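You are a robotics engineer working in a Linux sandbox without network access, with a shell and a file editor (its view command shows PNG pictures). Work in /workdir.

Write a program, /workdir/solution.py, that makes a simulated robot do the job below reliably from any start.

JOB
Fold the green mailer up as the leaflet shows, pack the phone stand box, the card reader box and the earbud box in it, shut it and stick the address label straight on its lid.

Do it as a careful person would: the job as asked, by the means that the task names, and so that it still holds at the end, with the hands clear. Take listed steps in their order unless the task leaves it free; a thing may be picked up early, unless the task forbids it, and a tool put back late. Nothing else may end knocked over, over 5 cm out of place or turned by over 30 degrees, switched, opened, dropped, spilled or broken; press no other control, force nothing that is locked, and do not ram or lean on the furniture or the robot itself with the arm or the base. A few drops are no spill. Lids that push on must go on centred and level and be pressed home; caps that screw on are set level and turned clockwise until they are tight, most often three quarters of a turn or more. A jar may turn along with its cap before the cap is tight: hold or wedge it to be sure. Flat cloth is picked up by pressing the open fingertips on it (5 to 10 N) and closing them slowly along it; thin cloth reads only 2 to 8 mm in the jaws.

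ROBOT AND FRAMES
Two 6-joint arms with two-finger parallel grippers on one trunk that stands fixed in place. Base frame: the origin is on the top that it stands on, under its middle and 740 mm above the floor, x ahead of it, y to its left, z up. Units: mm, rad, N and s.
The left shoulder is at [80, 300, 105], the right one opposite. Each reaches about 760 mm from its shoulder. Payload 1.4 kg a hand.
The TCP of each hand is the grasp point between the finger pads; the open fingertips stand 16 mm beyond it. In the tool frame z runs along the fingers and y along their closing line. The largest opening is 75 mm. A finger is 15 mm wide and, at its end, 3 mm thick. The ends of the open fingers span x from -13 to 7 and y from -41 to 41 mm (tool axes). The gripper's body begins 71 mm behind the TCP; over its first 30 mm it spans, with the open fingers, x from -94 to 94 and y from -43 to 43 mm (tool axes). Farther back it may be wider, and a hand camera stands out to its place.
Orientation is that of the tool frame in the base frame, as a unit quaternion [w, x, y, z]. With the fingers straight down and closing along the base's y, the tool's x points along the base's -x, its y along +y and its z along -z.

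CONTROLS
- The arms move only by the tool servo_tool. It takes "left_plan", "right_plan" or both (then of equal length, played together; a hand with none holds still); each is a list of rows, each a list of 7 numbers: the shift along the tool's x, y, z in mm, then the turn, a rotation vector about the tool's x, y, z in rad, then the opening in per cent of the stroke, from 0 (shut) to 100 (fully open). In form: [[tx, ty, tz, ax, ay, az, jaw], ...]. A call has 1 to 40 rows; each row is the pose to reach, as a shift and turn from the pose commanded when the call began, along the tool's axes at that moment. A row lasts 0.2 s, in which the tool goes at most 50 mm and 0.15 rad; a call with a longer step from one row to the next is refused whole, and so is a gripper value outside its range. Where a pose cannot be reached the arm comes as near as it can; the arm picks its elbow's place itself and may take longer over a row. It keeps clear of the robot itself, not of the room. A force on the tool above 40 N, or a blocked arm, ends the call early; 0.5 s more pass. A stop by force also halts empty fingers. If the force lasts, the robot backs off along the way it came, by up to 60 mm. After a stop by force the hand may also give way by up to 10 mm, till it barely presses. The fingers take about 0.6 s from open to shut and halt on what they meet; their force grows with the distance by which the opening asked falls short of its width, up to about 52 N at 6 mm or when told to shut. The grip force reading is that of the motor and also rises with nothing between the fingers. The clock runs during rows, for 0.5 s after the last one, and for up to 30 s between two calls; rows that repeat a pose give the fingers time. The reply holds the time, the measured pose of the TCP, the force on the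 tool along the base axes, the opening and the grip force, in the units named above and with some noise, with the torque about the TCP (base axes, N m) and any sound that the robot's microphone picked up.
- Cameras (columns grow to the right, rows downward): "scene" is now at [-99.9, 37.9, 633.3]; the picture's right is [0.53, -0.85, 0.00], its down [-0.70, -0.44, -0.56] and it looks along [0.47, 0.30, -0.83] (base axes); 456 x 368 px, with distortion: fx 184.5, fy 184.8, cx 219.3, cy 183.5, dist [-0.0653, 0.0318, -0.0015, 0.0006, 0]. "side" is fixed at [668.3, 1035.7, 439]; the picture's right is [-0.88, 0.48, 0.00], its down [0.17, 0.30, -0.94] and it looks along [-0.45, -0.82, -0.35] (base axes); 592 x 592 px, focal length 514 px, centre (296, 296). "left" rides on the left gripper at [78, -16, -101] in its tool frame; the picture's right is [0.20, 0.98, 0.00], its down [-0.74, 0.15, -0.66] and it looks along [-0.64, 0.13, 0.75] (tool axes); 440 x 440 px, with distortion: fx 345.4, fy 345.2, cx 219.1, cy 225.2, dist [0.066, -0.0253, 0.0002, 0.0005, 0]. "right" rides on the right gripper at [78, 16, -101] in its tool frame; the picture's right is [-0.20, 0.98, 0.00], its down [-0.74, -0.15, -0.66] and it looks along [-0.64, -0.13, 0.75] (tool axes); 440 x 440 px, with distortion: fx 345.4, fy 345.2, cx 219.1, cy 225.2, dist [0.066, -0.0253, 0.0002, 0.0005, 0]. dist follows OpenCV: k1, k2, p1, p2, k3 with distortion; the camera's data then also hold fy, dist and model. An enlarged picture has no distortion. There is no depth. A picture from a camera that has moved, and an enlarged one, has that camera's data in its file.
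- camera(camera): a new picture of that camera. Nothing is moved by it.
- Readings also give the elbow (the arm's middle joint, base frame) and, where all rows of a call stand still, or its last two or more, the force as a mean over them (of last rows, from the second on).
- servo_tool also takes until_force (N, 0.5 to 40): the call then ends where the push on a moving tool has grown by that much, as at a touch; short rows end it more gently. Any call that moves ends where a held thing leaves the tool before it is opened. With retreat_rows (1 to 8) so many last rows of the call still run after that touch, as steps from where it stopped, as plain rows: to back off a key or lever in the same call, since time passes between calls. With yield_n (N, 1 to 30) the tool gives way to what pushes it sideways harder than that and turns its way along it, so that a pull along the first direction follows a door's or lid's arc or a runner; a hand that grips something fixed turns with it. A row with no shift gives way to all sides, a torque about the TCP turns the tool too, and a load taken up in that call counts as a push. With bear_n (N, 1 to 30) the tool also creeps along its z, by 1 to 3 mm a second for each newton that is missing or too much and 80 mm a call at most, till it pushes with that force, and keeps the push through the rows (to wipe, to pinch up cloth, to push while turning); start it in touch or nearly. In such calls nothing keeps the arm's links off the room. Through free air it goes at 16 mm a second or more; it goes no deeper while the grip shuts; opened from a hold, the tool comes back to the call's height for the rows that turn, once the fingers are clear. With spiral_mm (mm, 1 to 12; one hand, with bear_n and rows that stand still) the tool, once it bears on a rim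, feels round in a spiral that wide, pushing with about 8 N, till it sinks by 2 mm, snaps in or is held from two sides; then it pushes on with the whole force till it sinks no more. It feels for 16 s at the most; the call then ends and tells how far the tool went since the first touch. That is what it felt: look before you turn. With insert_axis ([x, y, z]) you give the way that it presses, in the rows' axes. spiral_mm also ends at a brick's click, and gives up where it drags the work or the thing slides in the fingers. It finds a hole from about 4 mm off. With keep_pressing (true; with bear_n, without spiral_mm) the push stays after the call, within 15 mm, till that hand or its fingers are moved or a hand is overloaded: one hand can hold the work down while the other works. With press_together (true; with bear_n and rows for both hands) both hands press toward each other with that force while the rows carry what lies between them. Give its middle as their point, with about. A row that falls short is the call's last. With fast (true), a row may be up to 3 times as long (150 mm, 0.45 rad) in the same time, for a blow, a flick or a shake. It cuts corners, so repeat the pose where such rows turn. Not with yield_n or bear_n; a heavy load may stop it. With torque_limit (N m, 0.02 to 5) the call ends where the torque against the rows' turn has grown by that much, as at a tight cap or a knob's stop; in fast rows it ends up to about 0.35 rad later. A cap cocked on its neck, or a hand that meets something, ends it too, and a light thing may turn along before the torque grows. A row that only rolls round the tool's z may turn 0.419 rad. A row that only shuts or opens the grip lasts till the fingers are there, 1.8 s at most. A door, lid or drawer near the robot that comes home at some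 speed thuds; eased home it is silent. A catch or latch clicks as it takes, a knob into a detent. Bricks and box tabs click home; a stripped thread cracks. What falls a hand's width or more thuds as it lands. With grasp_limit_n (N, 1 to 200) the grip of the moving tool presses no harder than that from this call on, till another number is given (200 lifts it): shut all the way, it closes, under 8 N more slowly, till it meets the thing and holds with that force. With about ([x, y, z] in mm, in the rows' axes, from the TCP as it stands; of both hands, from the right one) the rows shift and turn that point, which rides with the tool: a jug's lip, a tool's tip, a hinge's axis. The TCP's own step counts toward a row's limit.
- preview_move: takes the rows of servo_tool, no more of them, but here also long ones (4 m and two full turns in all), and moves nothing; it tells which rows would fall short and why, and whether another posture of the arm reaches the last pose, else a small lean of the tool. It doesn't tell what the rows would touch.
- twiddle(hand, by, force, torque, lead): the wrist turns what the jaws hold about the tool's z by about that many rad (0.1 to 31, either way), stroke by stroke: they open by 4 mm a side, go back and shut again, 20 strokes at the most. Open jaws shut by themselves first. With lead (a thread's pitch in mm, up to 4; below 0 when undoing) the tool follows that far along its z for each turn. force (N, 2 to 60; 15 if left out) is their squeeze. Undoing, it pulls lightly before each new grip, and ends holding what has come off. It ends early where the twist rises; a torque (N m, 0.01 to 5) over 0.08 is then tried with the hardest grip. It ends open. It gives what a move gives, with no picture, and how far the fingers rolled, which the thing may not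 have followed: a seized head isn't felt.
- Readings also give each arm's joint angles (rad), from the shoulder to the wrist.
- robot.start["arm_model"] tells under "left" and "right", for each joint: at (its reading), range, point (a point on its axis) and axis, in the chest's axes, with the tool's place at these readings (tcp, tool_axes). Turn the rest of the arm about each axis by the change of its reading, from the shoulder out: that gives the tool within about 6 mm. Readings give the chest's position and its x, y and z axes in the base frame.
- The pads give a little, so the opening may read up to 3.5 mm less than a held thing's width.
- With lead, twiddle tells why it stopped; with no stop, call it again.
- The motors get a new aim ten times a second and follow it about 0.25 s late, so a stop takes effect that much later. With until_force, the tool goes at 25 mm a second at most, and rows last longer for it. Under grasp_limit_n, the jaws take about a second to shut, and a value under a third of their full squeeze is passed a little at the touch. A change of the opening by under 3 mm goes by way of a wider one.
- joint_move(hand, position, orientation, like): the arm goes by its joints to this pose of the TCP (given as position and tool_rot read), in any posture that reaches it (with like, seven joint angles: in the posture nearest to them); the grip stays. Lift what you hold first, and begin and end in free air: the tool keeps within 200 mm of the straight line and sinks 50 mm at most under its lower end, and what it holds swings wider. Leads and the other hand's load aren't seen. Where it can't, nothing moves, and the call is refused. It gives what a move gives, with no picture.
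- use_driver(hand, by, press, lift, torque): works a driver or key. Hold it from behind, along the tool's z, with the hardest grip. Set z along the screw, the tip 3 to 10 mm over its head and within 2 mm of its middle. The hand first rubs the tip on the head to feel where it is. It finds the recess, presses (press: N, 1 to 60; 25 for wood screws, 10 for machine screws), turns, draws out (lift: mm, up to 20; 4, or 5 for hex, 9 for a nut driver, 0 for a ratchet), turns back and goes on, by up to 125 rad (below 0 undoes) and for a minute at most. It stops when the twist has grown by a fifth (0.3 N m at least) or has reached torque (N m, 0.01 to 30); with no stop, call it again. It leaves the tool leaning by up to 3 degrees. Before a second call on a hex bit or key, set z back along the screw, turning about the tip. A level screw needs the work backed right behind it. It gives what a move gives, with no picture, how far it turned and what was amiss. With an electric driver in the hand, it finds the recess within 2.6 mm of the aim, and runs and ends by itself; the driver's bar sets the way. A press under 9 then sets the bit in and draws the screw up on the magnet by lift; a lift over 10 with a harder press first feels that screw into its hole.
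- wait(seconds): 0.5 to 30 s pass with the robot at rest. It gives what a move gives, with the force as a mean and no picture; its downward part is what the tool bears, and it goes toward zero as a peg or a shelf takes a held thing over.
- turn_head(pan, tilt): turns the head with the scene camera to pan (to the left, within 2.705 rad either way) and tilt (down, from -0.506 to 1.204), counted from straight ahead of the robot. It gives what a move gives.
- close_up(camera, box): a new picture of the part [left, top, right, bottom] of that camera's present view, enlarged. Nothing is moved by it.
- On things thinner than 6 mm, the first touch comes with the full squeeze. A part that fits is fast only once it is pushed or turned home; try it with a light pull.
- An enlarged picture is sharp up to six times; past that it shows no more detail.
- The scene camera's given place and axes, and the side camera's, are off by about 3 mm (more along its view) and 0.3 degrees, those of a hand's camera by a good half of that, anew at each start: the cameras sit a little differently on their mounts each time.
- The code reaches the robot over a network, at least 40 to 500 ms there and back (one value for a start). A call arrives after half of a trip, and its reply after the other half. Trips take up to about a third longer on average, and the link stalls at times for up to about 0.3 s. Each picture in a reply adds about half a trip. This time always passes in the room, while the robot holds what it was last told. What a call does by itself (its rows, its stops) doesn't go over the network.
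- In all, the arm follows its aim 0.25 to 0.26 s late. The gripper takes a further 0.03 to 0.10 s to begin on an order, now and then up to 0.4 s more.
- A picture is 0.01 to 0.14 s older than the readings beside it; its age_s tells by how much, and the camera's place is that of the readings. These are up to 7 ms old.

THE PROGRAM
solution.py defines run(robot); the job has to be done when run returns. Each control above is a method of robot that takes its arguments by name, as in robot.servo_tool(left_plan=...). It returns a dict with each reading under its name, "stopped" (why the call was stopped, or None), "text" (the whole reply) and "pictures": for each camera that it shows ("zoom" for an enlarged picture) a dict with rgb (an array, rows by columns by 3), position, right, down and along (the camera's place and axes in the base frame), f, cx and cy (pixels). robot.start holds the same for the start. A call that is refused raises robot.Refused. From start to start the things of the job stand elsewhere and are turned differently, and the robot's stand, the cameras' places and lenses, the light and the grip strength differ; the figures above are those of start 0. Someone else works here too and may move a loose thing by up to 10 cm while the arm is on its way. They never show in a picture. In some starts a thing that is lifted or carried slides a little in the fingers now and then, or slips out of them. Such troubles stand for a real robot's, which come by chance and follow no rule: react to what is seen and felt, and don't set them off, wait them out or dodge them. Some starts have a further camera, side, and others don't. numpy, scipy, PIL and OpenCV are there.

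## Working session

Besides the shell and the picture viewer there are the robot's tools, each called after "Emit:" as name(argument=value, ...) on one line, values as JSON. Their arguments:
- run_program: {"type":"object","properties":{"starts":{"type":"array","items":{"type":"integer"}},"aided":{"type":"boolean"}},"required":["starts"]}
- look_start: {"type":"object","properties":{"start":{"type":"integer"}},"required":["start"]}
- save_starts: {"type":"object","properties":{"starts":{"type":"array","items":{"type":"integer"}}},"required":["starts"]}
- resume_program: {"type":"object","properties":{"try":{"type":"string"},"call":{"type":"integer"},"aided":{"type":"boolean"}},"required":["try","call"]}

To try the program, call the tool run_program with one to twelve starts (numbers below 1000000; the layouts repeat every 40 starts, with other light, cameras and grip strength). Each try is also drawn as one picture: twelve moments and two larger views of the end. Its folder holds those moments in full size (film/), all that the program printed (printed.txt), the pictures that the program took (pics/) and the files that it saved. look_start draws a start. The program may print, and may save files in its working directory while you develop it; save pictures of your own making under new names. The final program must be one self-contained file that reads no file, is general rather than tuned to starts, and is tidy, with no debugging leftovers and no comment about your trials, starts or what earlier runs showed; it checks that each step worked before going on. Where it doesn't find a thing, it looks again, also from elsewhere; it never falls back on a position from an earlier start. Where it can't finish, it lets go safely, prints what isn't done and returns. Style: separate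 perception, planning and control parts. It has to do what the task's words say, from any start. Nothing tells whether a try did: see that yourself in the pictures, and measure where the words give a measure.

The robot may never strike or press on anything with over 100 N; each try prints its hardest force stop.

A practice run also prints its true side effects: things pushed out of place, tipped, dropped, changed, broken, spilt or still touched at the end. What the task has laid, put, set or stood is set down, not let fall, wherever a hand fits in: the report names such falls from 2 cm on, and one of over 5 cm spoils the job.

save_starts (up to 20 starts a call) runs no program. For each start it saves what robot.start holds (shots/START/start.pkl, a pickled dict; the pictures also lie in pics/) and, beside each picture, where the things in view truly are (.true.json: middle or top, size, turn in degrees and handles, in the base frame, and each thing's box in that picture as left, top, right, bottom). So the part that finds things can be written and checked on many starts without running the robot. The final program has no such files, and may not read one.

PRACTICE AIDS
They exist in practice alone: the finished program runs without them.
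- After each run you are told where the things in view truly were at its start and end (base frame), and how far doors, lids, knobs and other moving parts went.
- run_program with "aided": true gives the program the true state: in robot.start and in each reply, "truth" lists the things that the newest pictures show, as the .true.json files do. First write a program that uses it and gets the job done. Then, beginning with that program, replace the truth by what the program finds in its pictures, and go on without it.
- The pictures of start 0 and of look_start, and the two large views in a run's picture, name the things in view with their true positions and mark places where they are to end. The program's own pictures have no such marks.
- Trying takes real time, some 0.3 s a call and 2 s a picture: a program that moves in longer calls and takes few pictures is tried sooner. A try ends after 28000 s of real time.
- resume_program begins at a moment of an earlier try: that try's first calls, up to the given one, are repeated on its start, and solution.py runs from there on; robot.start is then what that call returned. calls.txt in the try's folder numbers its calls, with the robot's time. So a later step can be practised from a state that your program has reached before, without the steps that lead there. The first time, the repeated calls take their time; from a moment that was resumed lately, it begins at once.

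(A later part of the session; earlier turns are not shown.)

View /workdir/runs/087_start48/film/08_339s.png

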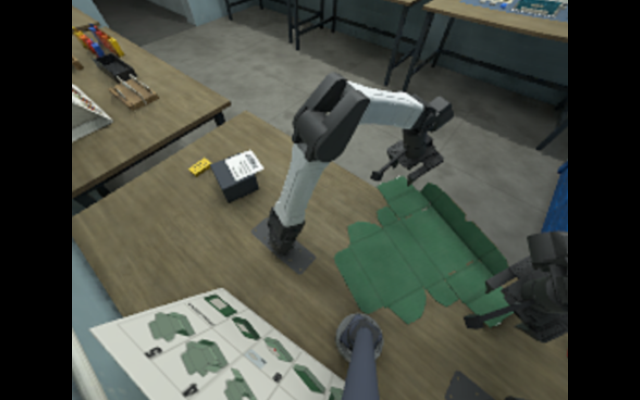

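```bash
cd /workdir; cat dev/p4_plan.py
```

```text
# ----------------------------------------------------------------------------
# Planning, part 1: what is in the way. Things are prisms, the robot is balls.
# ----------------------------------------------------------------------------

FAR = 25.0  # clearances are not told apart beyond this
PILE = flat_pose(7, 0, np.pi / 2, CARD)  # where the boxes are piled in the mailer


class Solid:
    """A convex outline drawn out along the z of a pose."""

    def __init__(self, T, outline, low, high):
        self.pose, self.outline, self.low, self.high = T, np.asarray(outline, float), low, high
        self.back = inv(T).astype(np.float32)
        self.normals = (FAN.T @ self.back[:2, :3]).astype(np.float32)
        self.extents = ((self.outline - self.back[:2, 3]) @ FAN).max(0).astype(np.float32)[:, None]
        self.middle = apply(T, [*self.outline.mean(0), (low + high) / 2])
        self.radius = np.hypot(np.linalg.norm(self.outline - self.outline.mean(0), axis=1).max(), (high - low) / 2)

    @property
    def corners(self):
        return apply(self.pose, [(*xy, z) for xy in self.outline for z in (self.low, self.high)])

    def clearance(self, centres, radii):
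        """Which balls come near, and how near."""
        rise = np.abs(centres @ self.back[2, :3] + (self.back[2, 3] - (self.low + self.high) / 2)) - (self.high - self.low) / 2
        near = np.flatnonzero(rise - radii < FAR)
        rise = rise[near]
        aside = (self.normals @ centres[near].T - self.extents).max(0)
        return near, np.where((rise > 0) & (aside > 0), np.hypot(rise, aside), np.maximum(rise, aside)) - radii[near]


def rectangle(length, width):
    return np.array([(1, 1), (-1, 1), (-1, -1), (1, -1)]) * [length / 2, width / 2]


class Box(Solid):
    """A box of a length, width and height that stands on the plane of its pose."""

    def __init__(self, T, size):
        super().__init__(T, rectangle(*size[:2]), 0, size[2])
        self.size = size


def card_solids(place, angles):
    return {name: Solid(T, PANELS[name].outline, 0, CARD) for name, T in panel_poses(place, angles).items()}


def card_balls(place, angles):
    """Rows of centre and radius that cover the mailer roughly."""
    solids = card_solids(place, angles).values()
    return np.array([(*(solid.middle + (corner - solid.middle) * t), 22) for solid in solids for corner in solid.corners[::2] for t in (0.3, 0.65, 1)])


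def hand_balls():
    """Rows of x, y, z in the tool frame with the jaws shut, radius, and the side of the finger that carries the ball."""
    balls = []
    for side in (1, -1):
        corners = finger_points(0, side).reshape(len(FINGER), 4, 3)
        for z in (TIP, 8, 0, -8, -16, -24, -33, -42, -51):
            section = np.array([[np.interp(-z, -FINGER[:, 0], corners[:, i, k]) for k in range(3)] for i in range(4)])
            points = section if z > -10 else [*section, section[[0, 2]].mean(0), section[[1, 3]].mean(0)]
            balls += [(*p, 0, side) for p in points]
        balls += [(x, side * 13, -58, 14, side) for x in (-82, -57, -31, -5)]
    balls += [(x, y, -68, 14, 0) for x in (-85, -57, -31, -5) for y in (-31, 0, 31)]
    balls += [(-44, 0, z, 34, 0) for z in (-100, -130, -160)] + [(-82, 0, -88, 22, 0)]
    return np.array(balls, float)


HAND = hand_balls()
ARM_RADII = np.array([20, 7, 7, 7, 7, 35, 35, 32, 36, 34, 34, 34, 34, 38, 46, 38, 38, 38, 40])
TIP_RANGE = np.r_[TIP - HAND[:, 2], np.full(len(ARM_RADII), 120.0)]
# Balls are blown up the more, the farther they are from the fingertips, for the doubt in their place.
RADII = (np.r_[HAND[:, 3], ARM_RADII] + np.clip(TIP_RANGE / 25, 0, 4)).astype(np.float32)
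IS_TIP = TIP_RANGE < 10
IS_FINGER = np.r_[HAND[:, 4] != 0, np.zeros(len(ARM_RADII), bool)] & (TIP_RANGE < 62)
COARSE = np.flatnonzero((RADII > 6) | (TIP_RANGE == 0) | (TIP_RANGE == 24) | (TIP_RANGE == 49))
POLE = np.array([(0, 0, 20, 48), (0, 0, 65, 38)] + [(-155 * t, 0, 100 + 430 * t, 24) for t in np.linspace(0, 1, 16)]
                + [(-160, 0, 570, 25), (-150, 0, 630, 75)], float)


def arm_balls(kin, q, opening):
    """Centres of the balls of hand and arm, for true joint angles."""
    T, places, turns = kin.chain(q)
    local = HAND[:, :3] + np.outer(HAND[:, 4], EY) * opening / 2
    camera = np.array([84, -17 * kin.side, -108])
    local = np.vstack([local, camera, np.linspace((56, -13 * kin.side, -109), (2, -5 * kin.side, -110), 4)])
    hand = local @ np.swapaxes(T[..., :3, :3], -1, -2) + T[..., None, :3, 3]
    shoulder, elbow, wrist, centre = (places[..., i, :] for i in range(1, 5))
    under = -kin.side * turns[..., 4, :]
    fore = (wrist - elbow) / np.hypot(kin.FORE, kin.CRANK)
    crank = elbow + 58 * np.cross(fore, turns[..., 2, :]) + 25 * fore
    links = [centre - 55 * under, centre - 85 * under, (wrist + centre) / 2 - 35 * under, wrist]
    links += [wrist + (crank - wrist) * t for t in (0.2, 0.4, 0.6, 0.8, 1.0)] + [elbow]
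    links += [elbow + (shoulder - elbow) * t for t in (0.25, 0.5, 0.75, 1.0)]
    return np.concatenate([hand, np.stack(links, -2)], -2).astype(np.float32)


def coarse(centres):
    """Rows of centre and radius that stand for an arm, in one pose or many, as an obstacle."""
    centres = centres[..., COARSE, :]
    return np.c_[centres.reshape(-1, 3), np.broadcast_to(np.maximum(RADII[COARSE], 10), centres.shape[:-1]).ravel()]


def distance_to_balls(points, balls):
    """How far each point lies from the nearest of some balls."""
    power = np.c_[-2 * balls[:, :3], (balls[:, :3] ** 2).sum(1) - (balls[:, 3] + 20) ** 2].T
    parts = np.array_split(np.c_[points, np.ones(len(points), np.float32)], 1 + len(points) * len(balls) // 200000)
    nearest = balls[np.concatenate([(part @ power).argmin(1) for part in parts])]
    return np.linalg.norm(points - nearest[:, :3], axis=1) - nearest[:, 3]


def thinned(balls):
    """The same balls without those that nearly coincide with others."""
    return balls[np.unique(np.round(balls / [7, 7, 7, 2]), axis=0, return_index=True)[1]]


def clearance(centres, solids, touch=(), grip=()):
    """The least clearance of each of some arm poses from the table and some solids.

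    The fingertips may touch what is named in `touch`, the whole fingers what is named in `grip`."""
    count = len(centres)
    flat, radii = centres.reshape(-1, 3), np.tile(RADII, count)
    least = np.minimum(flat[:, 2] - radii, FAR)
    if "table" in touch:
        least[np.tile(IS_TIP, count)] = FAR
    low, high = centres.min(0).min(0) - 60, centres.max(0).max(0) + 60
    for name, solid in solids.items():
        if np.linalg.norm(np.clip(solid.middle, low, high) - solid.middle) < solid.radius:
            near, free = solid.clearance(flat, radii)
            if name in touch or name in grip:
                free[(IS_FINGER if name in grip else IS_TIP)[near % len(RADII)]] = FAR
            least[near] = np.minimum(least[near], free)
    return least.reshape(count, -1).min(1)


def ball_clearance(centres, balls):
    """The least clearance of each of some arm poses from some lists of balls."""
    free = distance_to_balls(centres[:, COARSE].reshape(-1, 3), np.vstack(balls).astype(np.float32))
    return (free.reshape(len(centres), -1) - np.maximum(RADII[COARSE], 10)).min(1)


def load_clearance(T, load, solids, balls=()):
    """The least clearance of some points of the tool frame, in each of some tool poses."""
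    points = (load @ np.swapaxes(T[:, :3, :3], 1, 2) + T[:, None, :3, 3]).reshape(-1, 3).astype(np.float32)
    balls = np.vstack([POLE, *balls])
    least = np.minimum(points[:, 2], (np.linalg.norm(points[:, None] - balls[:, :3], axis=2) - balls[:, 3]).min(1))
    for solid in solids.values():
        near, free = solid.clearance(points, np.zeros(len(points)))
        least[near] = np.minimum(least[near], free)
    return np.minimum(least.reshape(len(T), -1).min(1), FAR)


def foot_plate(kin):
    return np.float32([(kin.base[0] + 5, kin.base[1] + y, 20) for y in np.linspace(-130, 130, 7)])


def shoulder_rim(kin):
    """Balls round the casing of a shoulder, under which a rising panel would be caught."""
    return [(*(kin.base[:2] + 66 * np.array([np.cos(a), np.sin(a)])), 55, 30) for a in np.arange(14) * np.pi / 7]


def robot_clearance(kin, centres, balls=()):
    """How far each arm pose keeps from the pole, the other arm's foot and some balls, and its hand from its own foot and upper arm."""
    mine = COARSE[COARSE < len(HAND) + 7]
    plate = foot_plate(kin)
    column = np.concatenate([centres[:, -4:], np.broadcast_to(plate, (len(centres), *plate.shape))], 1)
    distance = np.linalg.norm(centres[:, mine, None] - column[:, None], axis=-1) - np.float32([48, 48, 48, 68] + [50] * len(plate))
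    far_foot = [(kin.base[0], y - kin.base[1], z, r) for y, z, r in ((-65, 42, 46), (0, 105, 74), (65, 42, 46))]
    return np.minimum((distance.min(2) - RADII[mine]).min(1), ball_clearance(centres, [POLE, far_foot, *balls]))


# ----------------------------------------------------------------------------
# Planning, part 2: choosing tool poses and ways through free air
# ----------------------------------------------------------------------------

def tool_axes(bearing, dip, roll=0.0):
    """Tool axes for fingers that point along a bearing and dip under the level, all in degrees.

    With no roll the camera is uppermost and the jaws close levelly; at 90 they close in the upright plane."""
    a, b, c = (np.radians(v)[..., None] for v in np.broadcast_arrays(*map(np.float64, (bearing, dip, roll))))
    ahead = np.cos(a) * EX + np.sin(a) * EY
    z, up = np.cos(b) * ahead - np.sin(b) * EZ, np.sin(b) * ahead + np.cos(b) * EZ
    x = np.cos(c) * up + np.sin(c) * np.cross(z, up)
    return np.stack([x, np.cross(z, x), z], -1).reshape(-1, 3, 3)


def grid(*values):
    return [v.ravel() for v in np.meshgrid(*values, indexing="ij")]


def all_axes(dips):
    """Tool axes spread evenly over all bearings and rolls."""
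    bearings = [np.linspace(0, 360, max(1, int(26 * np.cos(np.radians(dip)))), endpoint=False) for dip in dips]
    return np.vstack([tool_axes(*grid(b, dip, np.arange(0, 360, 18))) for b, dip in zip(bearings, dips)])


ANY_AXES = all_axes((90, 77, 64, 51, 38, 25, 12))


def poses_at(axes_, point, spot):
    """The tool poses with these axes that put a spot of the tool at a point."""
    T = np.zeros((len(axes_), 4, 4))
    T[:, :3, :3], T[:, 3, 3] = axes_, 1
    T[:, :3, 3] = point - (axes_ @ np.asarray(spot, float)[..., None])[..., 0]
    return T


def tip_corners(opening, side):
    """Corners of one fingertip, or with side 0 of both."""
    return np.vstack([finger_points(opening, s)[0] for s in ((side,) if side else (1, -1))])


def touching(axes_, point, push, opening=0.0, side=0):
    """The tool poses in which a fingertip, pushing along a direction, just meets a face at a point."""
    corners = tip_corners(opening, side)
    lead = ((push @ axes_) @ (corners - corners.mean(0)).T).max(1)
    return poses_at(axes_, point - lead[:, None] * push, corners.mean(0))


class Station:
    """One stop of a move: the tool poses to choose from, in the mailer's frame, and what holds there."""

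    def __init__(self, poses, opening, angles, touch=(), grip=(), push=None, spot=(0, 0, TIP), bias=0.0, tag=None, keep=False, press=0.0):
        self.poses, self.opening, self.angles = poses, opening, angles
        self.touch, self.grip, self.push, self.spot, self.tag = touch, grip, push, np.array(spot, float), tag
        self.bias = np.broadcast_to(bias, len(poses))
        self.keep = keep  # the choice made at the station before holds here too
        self.place = None  # where the mailer lies by then, if it is moved
        self.things = {}  # the things that have been moved by then
        self.press = press  # how hard the fingertips are pressed down
        self.swing = 1.2  # how far a joint may turn on the way here
        self.pose = None

    def like(self, poses, **changes):
        other = Station(poses, self.opening, self.angles, self.touch, self.grip, None, self.spot, keep=True)
        other.__dict__.update(changes)
        return other


class Room:
    """The arms' models, the mailer's place and the other things, as a plan sees them."""

    def __init__(self, kins, place, things):
        self.kins, self.place, self.things = kins, place, things
        self.table, self.fixtures = np.float32(rectangle(2000, 2000)), {}
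        self.filled = 0.0  # how high the boxes are piled in the mailer
        self.caution = 0.0  # how much more room the arms leave the robot
        self.barred = []  # hands and joint angles to which no way was found

    def solids(self, angles, place=None):
        place = self.place if place is None else place
        pile = {"pile": Box(place @ PILE, (100, 55, self.filled))} if self.filled else {}
        return {**self.fixtures, **self.things, **pile, **card_solids(place, angles)}

    def at(self, place):
        """The same room with the mailer lying elsewhere."""
        room = copy.copy(self)
        room.place = place
        return room

    def without(self, *names):
        room = copy.copy(self)
        room.things = {name: thing for name, thing in self.things.items() if name not in names}
        return room

    def inland(self, point):
        """How far a point lies within the table's edge."""
        return cv2.pointPolygonTest(self.table, (float(point[0]), float(point[1])), True)

    def card_clearance(self, place, angles):
        """How far the mailer keeps from tipping off the table and from the other things, and its raised parts from the robot."""
        fixed = np.vstack([POLE, *([(*kin.base, 78), *shoulder_rim(kin)] for kin in self.kins.values())])
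        loose = [np.linspace(thing.corners, np.roll(thing.corners, 2, 0), 5).reshape(-1, 3) for thing in self.things.values()]
        loose = np.vstack([np.zeros((0, 3)), *loose, *[np.maximum(points * [1, 1, 0.5], points * [1, 1, 0]) for points in loose]])
        points = blank_points(place, angles)
        least = min(self.inland(apply(place, (-20, 0, 0))) - 40, FAR, *(
            solid.clearance(points, np.zeros(len(points)))[1].min(initial=FAR) for solid in self.fixtures.values()))
        for solid in card_solids(place, angles).values():
            balls = np.vstack([np.c_[loose, np.zeros(len(loose))], fixed[:len(fixed) * (solid.corners[:, 2].max() > 12)]])
            least = solid.clearance(balls[:, :3], balls[:, 3])[1].min(initial=least)
        return least

    def standing_room(self, angles, box):
        """How far a box on the table keeps from the robot's feet and all other things."""
        rim = np.linspace(box.corners[::2], np.roll(box.corners[::2], 1, 0), 6).reshape(-1, 3) + EZ
        feet = np.vstack([POLE[:1], *[[(*xyz, 42) for xyz in foot_plate(kin)] for kin in self.kins.values()]])
        least = (np.linalg.norm(rim[:, None, :2] - feet[:, :2], axis=2) - feet[:, 3]).min()
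        for solid in self.solids(angles).values():
            least = solid.clearance(rim, np.zeros(len(rim)))[1].min(initial=least)
        return min(least, self.inland(box.middle) - 40)

    def place_at(self, station):
        return self.place if station.place is None else station.place

    def rate(self, hand, station, which, balls=()):
        """The cost of some of a station's poses, endless where they cannot be taken, and their joint angles."""
        kin, T = self.kins[hand], self.place_at(station) @ station.poses[which]
        q, slack = kin.solve(T)[0], kin.slack(T)
        cost = np.full(len(T), np.inf)
        for barred in (each for whose, each in self.barred if whose == hand):
            slack[np.abs(q - barred).max(1) < 0.45] = 0
        ok = np.flatnonzero((slack > 0.04) & (np.abs(q[:, 4] - np.pi / 2) < 1.35) & np.isfinite(station.bias[which]))
        if len(ok):
            centres = arm_balls(kin, q[ok], station.opening)
            free = clearance(centres, {**self.solids(station.angles, station.place), **station.things}, station.touch, station.grip)
            ok, centres, free = ok[free > 0], centres[free > 0], free[free > 0]
        if len(ok):
            if station.press:
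                centres = arm_balls(kin, q[ok] + kin.yielding(q[ok], -station.press * EZ, station.spot), station.opening)
            apart = robot_clearance(kin, centres, balls) - self.caution - 7 * (station.tag in ("above", "near"))
            cost[ok] = np.where(apart > 0, 3 * np.exp(-free / 5) + 3 * np.exp(-np.abs(apart) / 9), np.inf)
            cost[ok] += 2 * np.exp(-slack[ok] / 0.08) + station.bias[which][ok]
        return cost, q

    def chain(self, hand, stations, balls=(), turn=0.42):
        """Picks one pose at each station so that the tool turns little between them. Returns the cost."""
        trail, which, total, q = [], None, None, None
        for before, station in zip([None] + stations, stations):
            if before is None:
                which, origin = np.arange(len(station.poses)), None
                total, q = self.rate(hand, station, which, balls)
            elif station.keep:
                cost, q_now = self.rate(hand, station, which, balls)
                origin, total, q = np.arange(len(which)), total + np.where(np.abs(q_now - q).max(1) < station.swing, cost, np.inf), q_now
            else:
                a, b = before.poses[which, :3, :3].reshape(-1, 9), station.poses[:, :3, :3].reshape(-1, 9)
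                apart = np.sqrt(np.maximum(3 - a @ b.T, 0))
                which = np.flatnonzero(apart.min(0) < turn)
                cost, q_now = self.rate(hand, station, which, balls)
                which, cost, q_now = (v[np.isfinite(cost)] for v in (which, cost, q_now))
                apart = apart[:, which]
                jump = np.abs(q[:, None, 3:] - q_now[None, :, 3:]).max(2)
                ways = np.where((apart < turn) & (jump < 0.8), total[:, None] + 6 * apart ** 2 + 2 * jump ** 2, np.inf)
                origin, total, q = ways.argmin(0), ways.min(0) + cost, q_now
            best = np.argsort(total)[:250]
            best = best[np.isfinite(total[best])]
            if not len(best):
                self.stuck, self.trail = len(trail), trail
                return np.inf
            which, total, q = which[best], total[best], q[best]
            trail.append((which, None if origin is None else origin[best]))
        at = 0
        for station, (which, origin) in zip(stations[::-1], trail[::-1]):
            station.pose = station.poses[which[at]]
            at = None if origin is None else origin[at]
        return total[0] / len(stations)

    def sweep(self, hand, stations):
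        """The balls that an arm passes through at its chosen poses."""
        kin = self.kins[hand]
        return thinned(np.vstack([coarse(arm_balls(kin, kin.solve(self.place_at(s) @ s.pose)[0], s.opening)) for s in stations]))


def best_first(start, options, remaining, budget):
    """The steps that lead from a place on the table to one where nothing remains to be gone, or None.

    options(place) gives the cost, the end and the maker of each step; only so many makers are asked."""
    order, seen = itertools.count(), set()
    queue = [(0, next(order), 0, start, [], None)]
    while queue and budget:
        _, _, spent, place, steps, make = heapq.heappop(queue)
        cell = (*np.round(place[:2, 3] / 20), round(yaw_of(place) / 0.12))
        if cell in seen and remaining(place) > 0:
            continue
        if make:
            steps, budget = steps + [make()], budget - 1
            if steps[-1] is None:
                continue
        if remaining(place) <= 0:
            return steps
        seen.add(cell)
        for cost, end, make in options(place):
            heapq.heappush(queue, (spent + cost + 2 * remaining(end), next(order), spent + cost, end, steps, make))
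    return None


def route(kin, start, goal, openings, solids, balls, rng, caution, load=None):
    """True joint angles and jaw openings to pass through from start to goal in free air, or None.

    A tree of free ways grows from either end till the two meet. The load is points of what the hand carries, in the tool frame."""
    swings, ends, margin = np.array([450, 450, 400, 300, 220, 130]), np.array([start, goal]), 13

    def free(q, opening):
        centres = arm_balls(kin, q, opening)
        least = np.minimum(clearance(centres, solids), robot_clearance(kin, centres, balls) - 6 - caution)
        return least if load is None else np.minimum(least, load_clearance(kin.forward(q), load, solids, balls))

    def advance(a, b, jaws):
        """The free part of the straight way between two postures, and whether that is all of it."""
        q = np.linspace(a, b, 2 + int(np.abs(a - b) @ swings / 22))
        wanted = np.minimum((at_ends - 1.5 + np.abs(q[:, None] - ends) @ swings / np.where(at_ends < -3, 12, 30)).min(1), margin)
        for first in range(0, len(q), 20):
            part = slice(first, first + 20)
            blocked = np.any([free(q[part], jaw) < wanted[part] for jaw in set(jaws)], 0)
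            if blocked.any():
                return q[:first + blocked.argmax()], False
        return q, True

    def aim(end, count):
        """A posture to grow towards: at first one that is drawn back or raised, later any."""
        q = trees[end][rng.integers(len(trees[end])) * (count > 5)][0]
        if count < 6 or rng.random() < 0.4:
            T = kin.forward(q)
            way = (60 * EZ - 30 * T[:3, 2], -70 * T[:3, 2], 150 * EZ)[count // 2] if count < 6 else rng.normal(40 * EZ, 70)
            q = kin.solve(shift(way) @ T)[0]
        else:
            q = q + (ends[1 - end] - q) * rng.random() + rng.normal((0, -0.25, 0, 0, 0, 0), (0.5, 0.4, 0.5, 0.6, 0.6, 0.7))
        return np.clip(q, np.maximum(kin.low + 0.06, [-9, -9, 0.7, -9, 0.22, -9]), np.minimum(kin.high - 0.06, [9, 9, 9, 9, 2.92, 9]))

    def nearest(tree, q):
        return tree[np.argmin([np.linalg.norm((node[0] - q) * swings) for node in tree])]

    def branch(node):
        return [node] + branch(node[2]) if node else []

    at_ends = np.array([free(ends[[end]], openings[end])[0] for end in (0, 1)])
    trees = [[(ends[end], openings[end], None)] for end in (0, 1)]
    way = [trees[0][0], trees[1][0]] if advance(start, goal, openings)[1] else None
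    for count in range(900 * (way is None)):
        end, margin = count % 2, 13 if count < 400 else 6
        target = aim(end, count)
        parent = nearest(trees[end], target)
        q, whole = advance(parent[0], target, [openings[end]])
        if whole or len(q) > 4:
            trees[end].append((q[-1 if whole else -2], openings[end], parent))
            pair = [trees[end][-1], nearest(trees[1 - end], trees[end][-1][0])]
            q, whole = advance(pair[1][0], pair[0][0], openings)
            if whole:
                way = branch(pair[end])[::-1] + branch(pair[1 - end])
                break
            if len(q) > 4:
                trees[1 - end].append((q[-2], openings[1 - end], pair[1]))
    stops, at = [], 0
    while way and at < len(way) - 1:
        at = next(i for i in range(len(way) - 1, at, -1) if i == at + 1 or advance(way[at][0], way[i][0], (way[at][1], way[i][1]))[1])
        stops.append(way[at][:2])
    return stops or None
```

```bash
cd /workdir; head -c 29000 dev/p5_moves.py
```

```text
# ----------------------------------------------------------------------------
# Planning, part 3: the folds as stations in the mailer's frame
# ----------------------------------------------------------------------------

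SIDES = {"+": 1, "-": -1}
OVERFOLD = 151.0
PRESS = 25.0  # N with which the card is held on the table
BITE = 17.0  # how far from a free edge a panel is pushed
# Flaps that are first lifted by a pinch: their length, and the places along the crease where an edge can be had.
FLAPS = {"front": (65.0, (-75, -50, -25, 25, 50, 75)), "inner+": (65.5, (0,)), "inner-": (65.5, (0,))}


def opposite(tag):
    return "-" if tag == "+" else "+"


def rest_after(angle):
    """Where a crease comes to rest after it has been bent to an angle for a moment."""
    return 5 + max(angle - 17, 0) / 1.8


def outward(name):
    """The way from a flat panel's crease to its free edge."""
    return np.cross(EZ, PANELS[name].axis)


def bearing_of(v):
    return np.degrees(np.arctan2(v[1], v[0]))


def face(name, angles, flat):
    """Where a flat place on a panel's outer face lies at these angles, and the way into the card there."""
    T = panel_poses(np.eye(4), angles)[name]
    return apply(T, (flat[0], flat[1], 0)), T[:3, 2]


def moved(poses, by):
    """The poses shifted by a vector, or each by its own."""
    poses = poses.copy()
    poses[:, :3, 3] += by
    return poses


def wall_at(angles, wall, angle):
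    """The angles with a wall folded. Far over, the floor's corners bend its ears back."""
    back = -np.interp(angle, (118, 128, 149, 158), (0, 22, 45, 71))
    return {**angles, wall: angle, **{f"{wall} ear{tag}": min(back, angles.get(f"{wall} ear{tag}", 0)) for tag in SIDES}}


def side_at(angles, tag, outer, roll):
    """The angles with an outer wall raised and its inner wall rolled over by so much in all, which draws the other walls upright."""
    ears = {ear: max(angles.get(ear, 0), outer) for ear in ("front ear" + tag, "back ear" + tag)}
    inner, walls = np.interp(roll, (0, 45, 165, 179, 180), (0, 38, 125, 120, 92)), {"front": 90, "back": 90} if roll > 95 else {}
    return {**angles, **ears, **walls, "outer" + tag: outer, "top" + tag: roll - inner, "inner" + tag: inner}


def poke(name, angles, flat, short=0.0, axes_=ANY_AXES, by_edge=False, **more):
    """A station at which the shut fingertips push on a panel's outer face, or stand short of it.

    By a free edge, fingers that would not get under the panel push on that edge with their flank."""
    point, push = face(name, angles, flat)
    poses, fits = touching(axes_, point, push), axes_[:, :, 2] @ push > (-0.5 if push[2] > 0.4 else -0.2)
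    if by_edge:
        edge, tip = face(name, angles, flat + BITE * outward(name)[:2])[0], tip_corners(0, 0)
        along, hinge = unit(edge - point), unit(np.cross(edge - point, push))
        flank = tip + (np.vstack([finger_points(0, side)[1] for side in (1, -1)]) - tip) * np.clip(edge[2] - 4, 6, BITE) / 21
        ahead = np.einsum("nij,ni->nj", axes_, np.cross(axes_[:, :, 2], hinge))
        low, high = (corners[(ahead @ corners.T).argmax(1)] for corners in (tip, flank))
        ridge = np.einsum("nij,nj->ni", axes_, low - high)
        slope = np.degrees(np.arctan2(-ridge @ push, -ridge @ along))
        on_edge = poses_at(axes_, edge, high)
        on_edge[:, :3, 3] += np.outer((point - on_edge[:, :3] @ [1, 0, TIP - 8, 1]) @ hinge, hinge)
        poses = np.where((slope > 0)[:, None, None], on_edge, poses)
        fits = (slope < 80) & (slope > -130) & (np.abs(axes_[:, :, 2] @ hinge) < 0.8)
        more.setdefault("grip", (name,))
        push = unit(push - along * max(push[2] - 0.3, 0) * 1.6)
    away = unit(push * [1, 1, 0]) if push[2] > 0 and by_edge else push
    return Station(moved(poses, -short * away), 0.0, angles, touch=(name,), push=None if short else push,
                   spot=(1, 0, TIP), bias=np.where(fits, 0.0, np.inf), **more)


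def pinch(name, angles, along, most):
    """Lifts a flat flap: one fingertip presses the card down by the crease, the other takes the edge round."""
    panel, u, length = PANELS[name], outward(name), FLAPS[name][0]
    opening, inner = length + 9.5, panel.pivot * [1, 1, 0] + along * panel.axis - 4.5 * u
    lean, flip = grid(np.radians(np.arange(-24, 25, 8)), (1, -1))
    upright = np.array([rot(u * a) @ axes(-EZ, y=u * f) for a, f in zip(lean, flip)])
    flaps = (name, panel.parent, "outer+", "outer-")

    def at(roll, height, width, **more):
        turned = rot(panel.axis * np.radians(roll)) @ upright
        spots = np.c_[np.where(lean * flip > 0, -4, 6) * (lean != 0) + (lean == 0), -flip * width / 2, np.full(len(flip), TIP)]
        shape = {**angles, name: max(angles.get(name, 0), roll + 3)}
        return Station(poses_at(turned, inner + height * EZ, spots), width, shape, touch=("table", *flaps), grip=(name,), **more)

    return [at(0, 60, opening, bias=12 * lean ** 2 + (55 - most) / 4, tag="above"), at(0, 14, opening, keep=True, tag="near"),
            at(-6, 8, opening, keep=True), at(0, CARD, opening, keep=True, tag="down", press=PRESS)] + \
        [at(roll, CARD, length + 4, keep=True, tag="lift", press=PRESS) for roll in np.linspace(0, most, 6)[1:]]


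def by_wall(angles, states):
    """Takes the front wall between the fingers and leads the mailer through some states, each a tag, a place and angles."""
    along, lean, flip = grid(np.arange(-75, 76, 25), np.radians(np.arange(-48, 49, 12)), (1, -1))
    turned = np.array([rot(EX * a) @ axes(-EZ, y=EX * f) for a, f in zip(lean, flip)])
    poses = poses_at(turned, np.c_[np.full(len(lean), HALF_X), along, np.full(len(lean), 28)], (0, 0, TIP))
    held = Station(poses, CARD, {**angles, "front": 90}, grip=("front", "front ear+", "front ear-"))

    def astride(shape, **more):
        wide = np.clip(24 + 66 * np.cos(np.radians(shape["front"])), 30, FULL)
        at = moved(poses, (wide / 2 - 9 - 6 * (shape["front"] > 75)) * EX - 6 * (shape["front"] < 60) * EZ)
        return held.like(at, opening=wide, angles=shape, tag="astride", **more), held.like(moved(at, 55 * EZ), opening=wide, angles=shape, tag="above", **more)

    stations = [*astride(angles)[::-1], held.like(poses, tag="grip")]
    stations[0].keep, stations[0].bias = False, 3 * lean ** 2 + np.abs(along) / 100
    for tag, place, shape in states:
        T = turn_about(PANELS["front"].pivot, PANELS["front"].axis * np.radians(shape["front"] - 90))
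        stations.append(held.like(T @ poses, place=place, angles=shape, tag=tag, touch=("table",)))
    return stations + list(astride({**shape, "front": 90 if states[0][0] == "over" else max(angles["front"], 45)}, place=place))


def slide_by_wall(angles, path):
    return by_wall(angles, [("slide", place, {**angles, "front": 90}) for place in path])


def bend_front(angles, place, most):
    states = [("over", place, wall_at(angles, "front", a)) for a in np.linspace(90, most, 5)[1:]]
    return by_wall(angles, states + [("upright", place, {**angles, "front": 90, "front ear+": -18, "front ear-": -18})])


def crease_back(angles, place, most):
    """Tips the floor up round the back crease, and sets it down again with the back wall at the angle it has kept."""
    def tipped(tag, angle, back):
        T = place @ turn_about(PANELS["back"].pivot, -PANELS["back"].axis * np.radians(angle))
        return tag, T, {**angles, "back": back, "front": 90 - min(angle / 4, 12)}

    rest = rest_after(most)
    return by_wall(angles, [tipped("up", a, a) for a in np.linspace(0, most, 7)[1:]] + [tipped("down", a, rest) for a in np.linspace(rest, 0, 4)])


def curl_side(angles, tag):
    """Pushes a lifted inner wall over till it takes the outer wall up with it; nearer its crease if that has gone soft."""
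    name, s = "inner" + tag, SIDES[tag]
    first = angles.get("outer" + tag, 0), angles.get("top" + tag, 0) + angles.get(name, 0)
    stations = drawn_back(poke(name, angles, (0, s * (240 - BITE)), short=12, by_edge=True, grip=(), tag="near"), 40)
    for outer, roll, y in ((0, 0, 240 - BITE), (2, 36, 240 - BITE), (6, 50, 221), (15, 55, 214), (37, 44, 210), (60, 38, 208), (80, 35, 208)):
        shape = side_at(angles, tag, max(outer, first[0]), max(roll, first[1]))
        y -= np.interp(first[1], (30, 55), (0, 22)) * (y < 215)
        stations.append(poke(name, shape, (0, s * y), by_edge=y > 215))
    return stations


def drawn_back(station, by):
    """A station and, before it, the same tool poses drawn back along the fingers."""
    first = station.like(moved(station.poses, -by * station.poses[:, :3, 2]), bias=station.bias, keep=False, tag="above")
    return [first, station.like(station.poses, tag=station.tag)]


def fold_back(angles, along, reach, most):
    """Folds the creased back wall far over by pushing on the lid just beyond its crease; the lid leads a little."""
    contact, first, name = (-reach, along), angles["back"], "lid" if reach > 128 else "back"
    stations = drawn_back(poke(name, angles, contact, short=8, tag="near"), 50)
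    for a in np.linspace(first, most, 2 + int((most - first) / 12)):
        lead = min(0.22 * min(a - first, 9 + 0.46 * a), 2.1 * (OVERFOLD - a))
        stations.append(poke(name, {**wall_at(angles, "back", a), "lid": lead * (name == "lid")}, contact))
    for station in stations[1:]:  # the hand may lift the lid a little as it comes in under it
        station.angles = {**station.angles, "back": max(station.angles["back"], first + 8)}
    return stations


def fold_ear(angles, name, goal=138.0):
    """Pushes an ear round, low down, where the push hardly bends its wall; past square it also draws the ear from the wall."""
    flat, first = (78 * (1 if "front" in name else -1), 147 * SIDES[name[-1]]), angles.get(name, 0)
    stations = [poke(name, angles, flat, short=16, tag="near")]
    for a in np.linspace(first, goal, 2 + int((goal - first) / 22)):
        stations.append(poke(name, {**angles, name: a}, flat))
        pull = panel_poses(np.eye(4), stations[-1].angles)[name][:3, :3] @ [np.sign(flat[0]) * -0.6, SIDES[name[-1]], 0]
        stations[-1].poses = moved(stations[-1].poses, np.interp(a, (70, 130), (0, 5)) * pull)
    return stations


def fold_wing(angles, name, goal):
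    """Pushes a wing round; the lid gives a little to the push."""
    flat, first = (-180, 134 * SIDES[name[-1]]), angles.get(name, 0)
    stations = [poke(name, angles, flat, short=16, tag="near"), poke(name, angles, flat)]
    for a in np.linspace(first, goal, 2 + int((goal - first) / 22))[1:]:
        stations.append(poke(name, {**angles, name: a, "lid": angles.get("lid", 0) + 7 * np.cos(np.radians(a))}, flat))
    return stations


def lean_lid(angles, along):
    """Pushes the upright lid back a little by its inner face, coming from the side."""
    def at(lid, short=0.0, **more):
        shape = {**angles, "lid": lid}
        point, inward = face("lid", shape, (-200, along))
        return Station(touching(ANY_AXES, point + (CARD + short) * inward, -inward), 0.0, shape, touch=("lid",),
                       bias=np.where(ANY_AXES[:, :, 2] @ inward < 0.2, 1 + np.sign(along) * ANY_AXES[:, 1, 2], np.inf), **more)

    return [at(angles["lid"], 16, tag="near")] + [at(lid, keep=True) for lid in np.linspace(angles["lid"], -31, 3)]


def bend_tuck(angles, s, most):
    """Takes the tuck flap by one side and bends it."""
    lean, flip = grid(np.radians(np.arange(-40, 41, 10)), (1, -1))
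    grips = poses_at(np.array([rot(EZ * a) @ axes(-s * EY, y=EZ * f) for a, f in zip(lean, flip)]), np.array([-277, s * 69, CARD / 2]), (1, 0, TIP))
    first, rest = angles.get("tuck", 0), rest_after(most)

    def at(tuck, opening=CARD, out=0, **more):
        shape = {**angles, "tuck": tuck}
        return Station(panel_poses(np.eye(4), shape)["tuck"] @ moved(grips, s * out * EY), opening, shape, grip=("tuck", "lid"), keep=True, **more)

    stations = [at(first, 44, 50, tag="above", bias=2 * lean ** 2), at(first, 44, tag="astride"), at(first, tag="grip")]
    stations[0].keep = False
    stations += [at(a, tag="bend") for a in (*np.linspace(first, most, 5)[1:], (most + rest) / 2, rest)]
    return stations + [at(rest, 26, tag="astride"), at(rest, 26, 44, tag="above")]


def tuck_in(angles, side):
    """One fingertip bends the tuck flap in. The other comes to bear on the lid, and takes it down once the flap is in the box."""
    lean, y = grid(np.radians(np.arange(-48, 49, 8)), (-40, -20, 0, 20, 40))
    first = angles.get("lid", 0), angles.get("tuck", 0)

    def at(lid, tuck, slope=None, opening=None, short=0.0, by="tuck", **more):
        shape = {**angles, "lid": lid, "tuck": tuck}
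        (point, push), (rear, down) = face("tuck", shape, (-287, 0)), face("lid", shape, (-210, 0))
        across = unit(point - rear) if slope is None else rot(EY * np.radians(slope)) @ EX
        opening = np.linalg.norm(point - rear) if opening is None else opening
        turned = np.array([rot(across * a) @ axes(np.cross(EY, across), y=side * across) for a in lean])
        finger, point, push = (side, point, push) if by == "tuck" else (-side, rear, down)
        poses = moved(touching(turned, point - short * push, push, opening, finger), np.outer(y, EY))
        return Station(poses, opening, shape, touch=("tuck", "lid"), grip=("tuck", "lid") if tuck > 80 else (),
                       spot=tip_corners(opening, finger).mean(0), keep=True, **more)

    stations = [at(*first, -10, 74, short=18, bias=3 * lean ** 2 + np.abs(y) / 40, tag="near")]
    stations[0].keep = False
    stations += [at(max(lid, first[0]), max(tuck, first[1]), -10, opening, tag="bend") for lid, tuck, opening in (
        (*first, 74), (5, 72, 72), (12, 88, 66), (20, 104, 56))]
    stations += [at(max(lid, first[0]), tuck, tag="bend") for lid, tuck in ((28, 116), (42, 119), (54, 121), (63, 121), (71, 121))]
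    stations += [at(73, 108, 22, 58, by="lid", tag="free"), at(76, 103, 6, 70, by="lid", tag="free"), at(83, 97, 4, 70, by="lid", tag="free")]
    return stations + [at(90, 90, 4, 70, by="lid", tag="shut"), at(90, 90, 4, 70, short=45, by="lid", tag="off")]


LABEL_BEND = (0, 15.3, 0)  # the label's overhang bends about this line along its x


def carry_label(angles, source, targets, shoulder):
    """Takes the label by a corner of its overhang, peels it off and lays it at one of some poses, all in the mailer's frame.

    The fingers lie in the plane of the overhang, bent up. The far edge droops and sticks first, so they come down in an arc round that.
    A wrist at the end of its range has to swing the fingers away from its shoulder as it rises."""
    bearing, flip, up, lay, target, swing = grid(np.arange(-100, 101, 10), (90, -90), np.radians((0, 12, 24, 36, 48, 60, 70, 78)),
                                                 np.radians((12, 24, 36)), np.arange(len(targets)), (0, 1))
    grips, targets = poses_at(tool_axes(bearing - 90, 0, flip), np.array([34, 35, 0]), (1, 0, TIP)), np.array(targets)[target]
    taken, peeling, peeled, laid = (T @ np.array([turn_about(LABEL_BEND, EX * a) for a in np.unique(turns)])[np.unique(turns, return_inverse=True)[1]] @ grips
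                                    for T, turns in ((source, up), (source, 1.08 * up), (source, 1.18 * up), (targets, lay)))
    under = moved(taken, np.outer(np.sin(up), 4 * source[:3, 1] - 19.7 * EZ) + EZ)
    length, back = LABEL_BEND[1] + LABEL.size[1] / 2, -laid[:, :3, 2]
    bias = (bearing / 70) ** 2 + (up - 0.35) ** 2 + 2 * lay + target * 0.1 + 4 * swing

    def raised(poses, height, turn):
        swung = rot(unit(np.cross(source[:3, 3] - shoulder, EZ)) * turn) @ poses[:, :3, :3]
        return moved(np.where(swing[:, None, None], poses_at(swung, poses[:, :3] @ [1, 0, TIP, 1], (1, 0, TIP)), poses), height * EZ)

    def lowered(height):
        return moved(laid, (height + 1) * EZ - (length - np.sqrt(length ** 2 - np.clip(height - 10, 0, 45) ** 2)) * targets[:, :3, 1])

    stations = [Station(moved(under, 28 * source[:3, 1] + 5 * EZ), 32.0, angles, bias=bias, tag="above")]
    stations += [Station(poses, opening, angles, grip=("label", "lid"), keep=True, tag=tag) for poses, opening, tag in (
        (under, 32.0, "under"), (taken, 0.0, "take"), (raised(peeling, 40, 0.19), 0.0, "peel"), (raised(peeled, 90, 0.5), 0.0, "peel"),
        *((lowered(height), 0.0, "lay") for height in (90, 55, 45, 35, 20, 0)),
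        (moved(laid, 5 * EZ), 10.0, "open"), (moved(laid, 5 * EZ + 28 * back), 10.0, "off"), (moved(laid, 25 * EZ + 50 * back), 10.0, "off"))]
    stations[5].swing = np.inf
    return stations


def roll_side(angles, tag):
    """One fingertip rolls the inner wall over and down while the other comes to back the outer wall.

    An inner wall whose crease has gone soft would not take the outer wall up, so then the fingertip raises that first.
    The hand leans along the wall, so that in the end its palm can press the fold down between the fingers."""
    name, s = "inner" + tag, SIDES[tag]
    lean, x = grid(np.radians((48, 50)), (-24, -30))
    walls = (name, "top" + tag, "outer" + tag, "front ear" + tag, "back ear" + tag)
    first = angles.get("outer" + tag, 0), angles.get("top" + tag, 0) + angles.get(name, 0)

    def at(outer, roll, tilt, y=None, short=0.0, **more):
        shape = side_at(angles, tag, max(outer, first[0]), max(roll, first[1]))
        tilt, y = np.radians(tilt), y or np.interp(roll, (52, 100, 135), (201, 207, 210))
        across = s * np.cos(tilt) * EY - np.sin(tilt) * EZ
        point, push = face(name if y > 175 else "outer" + tag, shape, (0, s * y))
        back, back_push = face("outer" + tag, shape, (0, s * 150))
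        opening = min(FULL, (back - point) @ back_push / (across @ back_push) + np.interp(roll, (60, 125, 180), (14, 3, 0)))
        if y < 190:
            opening = np.interp(outer, (30, 90), (8, 30))
        turned = np.array([rot(across * s * a) @ axes(np.cross(across, s * EX), y=-s * across) for a in lean])
        corners = finger_points(opening, s)[0]
        poses = touching(turned, point - short * push, push, opening, s)
        return Station(moved(poses, np.outer(x, EX)), opening, shape, touch=walls, grip=walls[:5 if roll > 115 else 0 if short else 1 if y > 190 else 3],
                       push=None if short else push, spot=corners.mean(0), **more)

    if first[1] > 48:
        way = [(outer, 0, 54, 161) for outer in np.linspace(first[0], 91, 4)] + [(90, 0, 50, 180), (90, 80, 40, 195), (90, 100, 26)]
    else:
        tilts = np.interp((0, 0.3, 0.6, 0.8, 1), (0, 1), (np.clip(112 - sum(first), 30, 60), 26))
        way = list(zip((first[0], 78, 90, 90, 90), (0, 24, 48, 76, 100), tilts))
    way += [(90, 118, 20), (90, 135, 14), (90, 150, 8), (90, 165, 3)]
    stations = [at(*way[0], short=16, bias=-lean, tag="near")] + [at(*each, keep=True) for each in way]
    last = at(90, 179, 0, keep=True, tag="squeeze")
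    return stations + [last, last.like(last.poses, opening=32.0, tag="open"), last.like(moved(last.poses, 46 * EZ + 15 * EX), opening=32.0, tag="off")]


def transfer(angles, size, source, targets, rise):
    """Takes a box across its width from one pose to one of some others, over which it comes down by a shift, all in the mailer's frame."""
    turn, lean, target = grid(np.arange(4) if size[0] < 60 else (0, 2), np.radians(np.arange(-45, 46, 9)), np.arange(len(targets)))
    grips = poses_at(np.array([rot(EZ * t * np.pi / 2) @ rot(EY * a) @ axes(-EZ, y=EY) for t, a in zip(turn, lean)]),
                     np.outer(4 + 6 * np.abs(lean), EZ), (1, 0, TIP))
    taken, put = source @ grips, np.array(targets)[target] @ grips
    wide, snug = min(size[1] + 22, FULL), size[1] + 9
    return [Station(moved(taken, 45 * EZ), wide, angles, bias=5 * lean ** 2 + target * 0.02, tag="above")] + [
        Station(poses, opening, angles, touch=("table",), grip=("pile",), keep=True, tag=tag) for poses, opening, tag in (
            (taken, wide, "take"), (moved(taken, 40 * EZ), size[1], "lifted"), (moved(put, rise), size[1], "over"),
            (moved(put, 14 * EZ), size[1], "near"), (put, snug, "put"), (moved(put, rise), snug, "off"))]


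HOLD_AXES = all_axes((90, 77, 64, 51, 40, 28))[::2]


def drag(room, angles, name, by):
    """Draws a box over the table by a shift, with the shut fingertips on its top."""
    box, back = room.things[name], inv(room.place)
    poses = touching(HOLD_AXES, apply(back @ box.pose, box.size[2] * EZ), -EZ)
    first = Station(moved(poses, 25 * EZ), 0.0, angles, touch=(name,), bias=3 * (1 + poses[:, 2, 2]), tag="above")
    ways = np.linspace((0, 0, 0), by, 2 + int(np.linalg.norm(by) / 50))
    return [first] + [first.like(moved(poses, back[:3, :3] @ way), things={name: Box(shift(way) @ box.pose, box.size)}) for way in (*ways, by + 25 * EZ)]


def drag_blank(angles, path):
    """Draws the flat blank along some places, with the shut fingertips on its middle."""
    poses = touching(HOLD_AXES, np.array([-70, 0, CARD]), -EZ)
    first = Station(moved(poses, 25 * EZ), 0.0, angles, touch=("table", "floor", "back"), bias=3 * (1 + poses[:, 2, 2]), tag="above")
    return [first] + [first.like(poses, place=place) for place in path] + [first.like(first.poses, place=path[-1])]


def hold_down(room, places, during, under="floor"):
    """Presses a panel down with the shut fingers at one of some places, the first being liked best, during another hand's stations."""
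    places = [xy for xy in places if room.inland(apply(room.place, (*xy, 0))) > 8]
    if not places:
        return None
    height = face("lid", during[-1].angles, (-190, 0))[0][2] if under == "lid" else CARD + room.filled
    poses = np.vstack([touching(HOLD_AXES, np.array([x, y, height]), -EZ) for x, y in places])
    bias = 3 * (1 + poses[:, 2, 2]) + np.repeat(np.arange(len(places)), len(HOLD_AXES)) * 0.5
    picked = sorted({0, *np.linspace(len(during) // 2, len(during) - 1, 4).astype(int)})
    stations = []
    for each in (during[i] for i in picked[::-1]):
        T = panel_poses(np.eye(4), each.angles)["back" if under == "back" else "floor"]
        stations.append(Station(T @ poses, 0.0, each.angles, touch=(under, "outer+", "outer-", "table", under + " ear+", under + " ear-"),
                                bias=0.0 if stations else bias, keep=bool(stations), tag="down", press=PRESS))
        stations[-1].place = each.place
    return stations + [stations[-1].like(moved(poses, 14 * EZ), tag="near")]


def hold_ear(angles, name, during):
    """Takes a back ear from above and presses it on the floor, so that the back wall is upright during another hand's stations."""
    s, (lean, flip) = SIDES[name[-1]], grid(np.radians(np.arange(-10, 81, 10)), (1, -1))
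    grips = poses_at(np.array([rot(-s * EZ * a) @ axes(EX, y=EZ * f) for a, f in zip(lean, flip)]), np.array([-98, s * 136, CARD / 2]), (1, 0, TIP))
    upright = {"back": 91, name: np.clip(angles[name], 75, 100)}

    def at(shape, opening=CARD, out=0, **more):
        poses = panel_poses(np.eye(4), shape)[name] @ moved(grips, -out * grips[:, :3, 2])
        return Station(poses, opening, shape, touch=("back",), grip=(name,), keep=True, **more)

    stations = [at({**each.angles, **upright}, tag="down", press=20) for each in during[::-4]]
    stations[0].keep, stations[0].bias = False, (lean - 0.5) ** 2
    return stations + [at(angles, tag="grip"), at(angles, 30, tag="astride"), at(angles, 30, 45, tag="near")]


def back_stop(during):
    """Stands the shut fingers behind the back wall, so that the mailer cannot slide from another hand's stations."""
    y = apply(during[-1].pose, (0, 0, TIP))[1]
    stop = poke("back", during[0].angles, (-86, y), short=1.5, axes_=HOLD_AXES, tag="stop")
    return [stop, stop.like(moved(stop.poses, -18 * EX), tag="near")]


def dab_label(angles, height):
    """Presses on the nine parts of the label in turn."""
    spots = [LABEL_SPOT + np.array([30 * i, 33 * j * (-1) ** i]) for i in (1, 0, -1) for j in (-1, 0, 1)]
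    first = Station(touching(HOLD_AXES, np.r_[spots[0], height + 14], -EZ), 0.0, angles, touch=("lid",), bias=3 * (1 + HOLD_AXES[:, 2, 2]))
    return [first] + [first.like(touching(HOLD_AXES, np.r_[spot, height], -EZ), press=10) for spot in spots]


def places(*each, sides=(1,)):
    return [flat_pose(x, y * side, np.radians(yaw) * side) for x, y, yaw in each for side in sides]


# Places for the mailer at which the arms' joints allow a move; some come with their mirror images.
BOTH = (1, -1)
FLAT_PLACES = places((370, -38, -23), (368, 0, -25), (355, 15, -25), (320, 20, -20), (355, 80, -20), sides=BOTH) + places((310, 0, 0))
BACK_PLACES = places((370, -48, -20), (365, -80, -20), (345, -110, -25), (335, -60, -80), (320, -80, -90), (365, -90, 0), sides=BOTH)
EAR_PLACES = places((310, 0, 0), (335, 0, 0)) + places((320, 20, -20), sides=BOTH)
SIDE_PLACES = {tag: places((310, 0, 170), (300, -30, 180), (340, 0, 160), (300, -30, -160), (335, 20, 140), (300, 70, 152), sides=[-s]) for tag, s in SIDES.items()}
WING_PLACES = {tag: places((300, 0, 0), (300, 70, 0), (290, 90, 180), (280, -95, 150), (290, 60, -30), sides=[-s]) for tag, s in SIDES.items()}
PACK_PLACES = places((280, 0, -140), (290, 50, -100), (300, 90, -50), sides=BOTH)
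LID_PLACES = places((290, -90, -150), (325, -80, -130), (345, 80, -30), (290, -110, 0), sides=BOTH)
WORK_PLACES = [FLAT_PLACES[0], EAR_PLACES[0], SIDE_PLACES["+"][0], SIDE_PLACES["-"][0]]


BERTH = 25.0  # how far the boxes are kept from the blank
GOOD_PLAN = 2.8  # plans that cost more than this leave little room for error


class Plan:
    """Which hand works along which stations, and where the other holds the mailer."""

    def __init__(self, cost, hand, stations, holder=None):
        self.cost, self.hand, self.stations, self.holder = cost, hand, stations, holder


def other(hand):
    return HANDS[1 - HANDS.index(hand)]


def side_of(room, hand):
    """On which side of the mailer a hand works when the arms do not cross."""
    return np.sign(room.kins[hand].side * room.place[1, 1])


def shoulder_on(room, side):
    """Where the shoulder of the hand that works on a side lies, in the mailer's frame."""
    return apply(inv(room.place), room.kins[max(HANDS, key=lambda hand: side * side_of(room, hand))].base)


def plan_move(room, variants, holds=None):
    """The best of some variants of a move, each a list of stations, with either hand; None if there is none.

    holds(stations) gives the stations of the hand that keeps the mailer still meanwhile."""
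    found = []
    for hand in HANDS:
        for stations in variants(side_of(room, hand)):
            cost = room.chain(hand, stations)
            if np.isfinite(cost):
                found.append(Plan(cost, hand, stations))
    best = None
    for plan in sorted(found, key=lambda p: p.cost)[:5]:
        if best is not None and plan.cost > best.cost - 0.5:
            break
        if holds is not None:
            plan.holder = holds(plan.stations, side_of(room, plan.hand))
            plan.cost += 0.5 * room.chain(other(plan.hand), plan.holder, [room.sweep(plan.hand, plan.stations)]) if plan.holder else np.inf
        if plan.cost < (np.inf if best is None else best.cost):
            best = plan
    return best


def work_side(stations):
    """On which side of the mailer's middle line a move ends."""
    return 1 if apply(stations[-1].pose, (0, 0, TIP))[1] > 0 else -1


def from_side(stations, side):
    """The same stations with the hand on one side of the mailer's middle line."""
    stations[0].bias = np.where(side * (stations[0].poses @ [0, 0, -80, 1])[:, 1] >= 0, stations[0].bias, np.inf)
    return stations


def room_to_rise(room, angles, name):
    """The least clearance of the mailer while a flat wall rises."""
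    return min(room.card_clearance(room.place, {**angles, name: a}) for a in (4, 10, 20, 35, 55, 90))


def plan_pinch(room, angles, name):
    if room_to_rise(room.without(*room.things), angles, name) < -0.5:
        return None
    for most in (55, 46, 38, 30):
        plan = plan_move(room, lambda side: [pinch(name, angles, along, most) for along in FLAPS[name][1]])
        if plan:
            return plan
    return None


def plan_fold_back(room, angles, most):
    """The lid sweeps over the floor, so the other hand holds a flat side wall. The arm that the lid points to can hardly get under it."""
    def variants(side):
        moves = [fold_back(angles, -side * along, reach, most) for along in (78, 45) for reach in (115, 146)]
        for stations in moves:
            stations[0].bias = stations[0].bias + 20 * (abs(shoulder_on(room, side)[1]) < abs(shoulder_on(room, -side)[1]) - 50)
        return moves

    def holds(stations, side):
        return hold_down(room, [(x, -side * y) for y in (120, 140, 160) for x in (10, 30, -15)], stations)
    return plan_move(room, variants, holds)


def plan_bend_front(room, angles):
    for most in (153, 149, 145):
        plan = plan_move(room, lambda side: [bend_front(angles, room.place, most)])
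        if plan:
       
```

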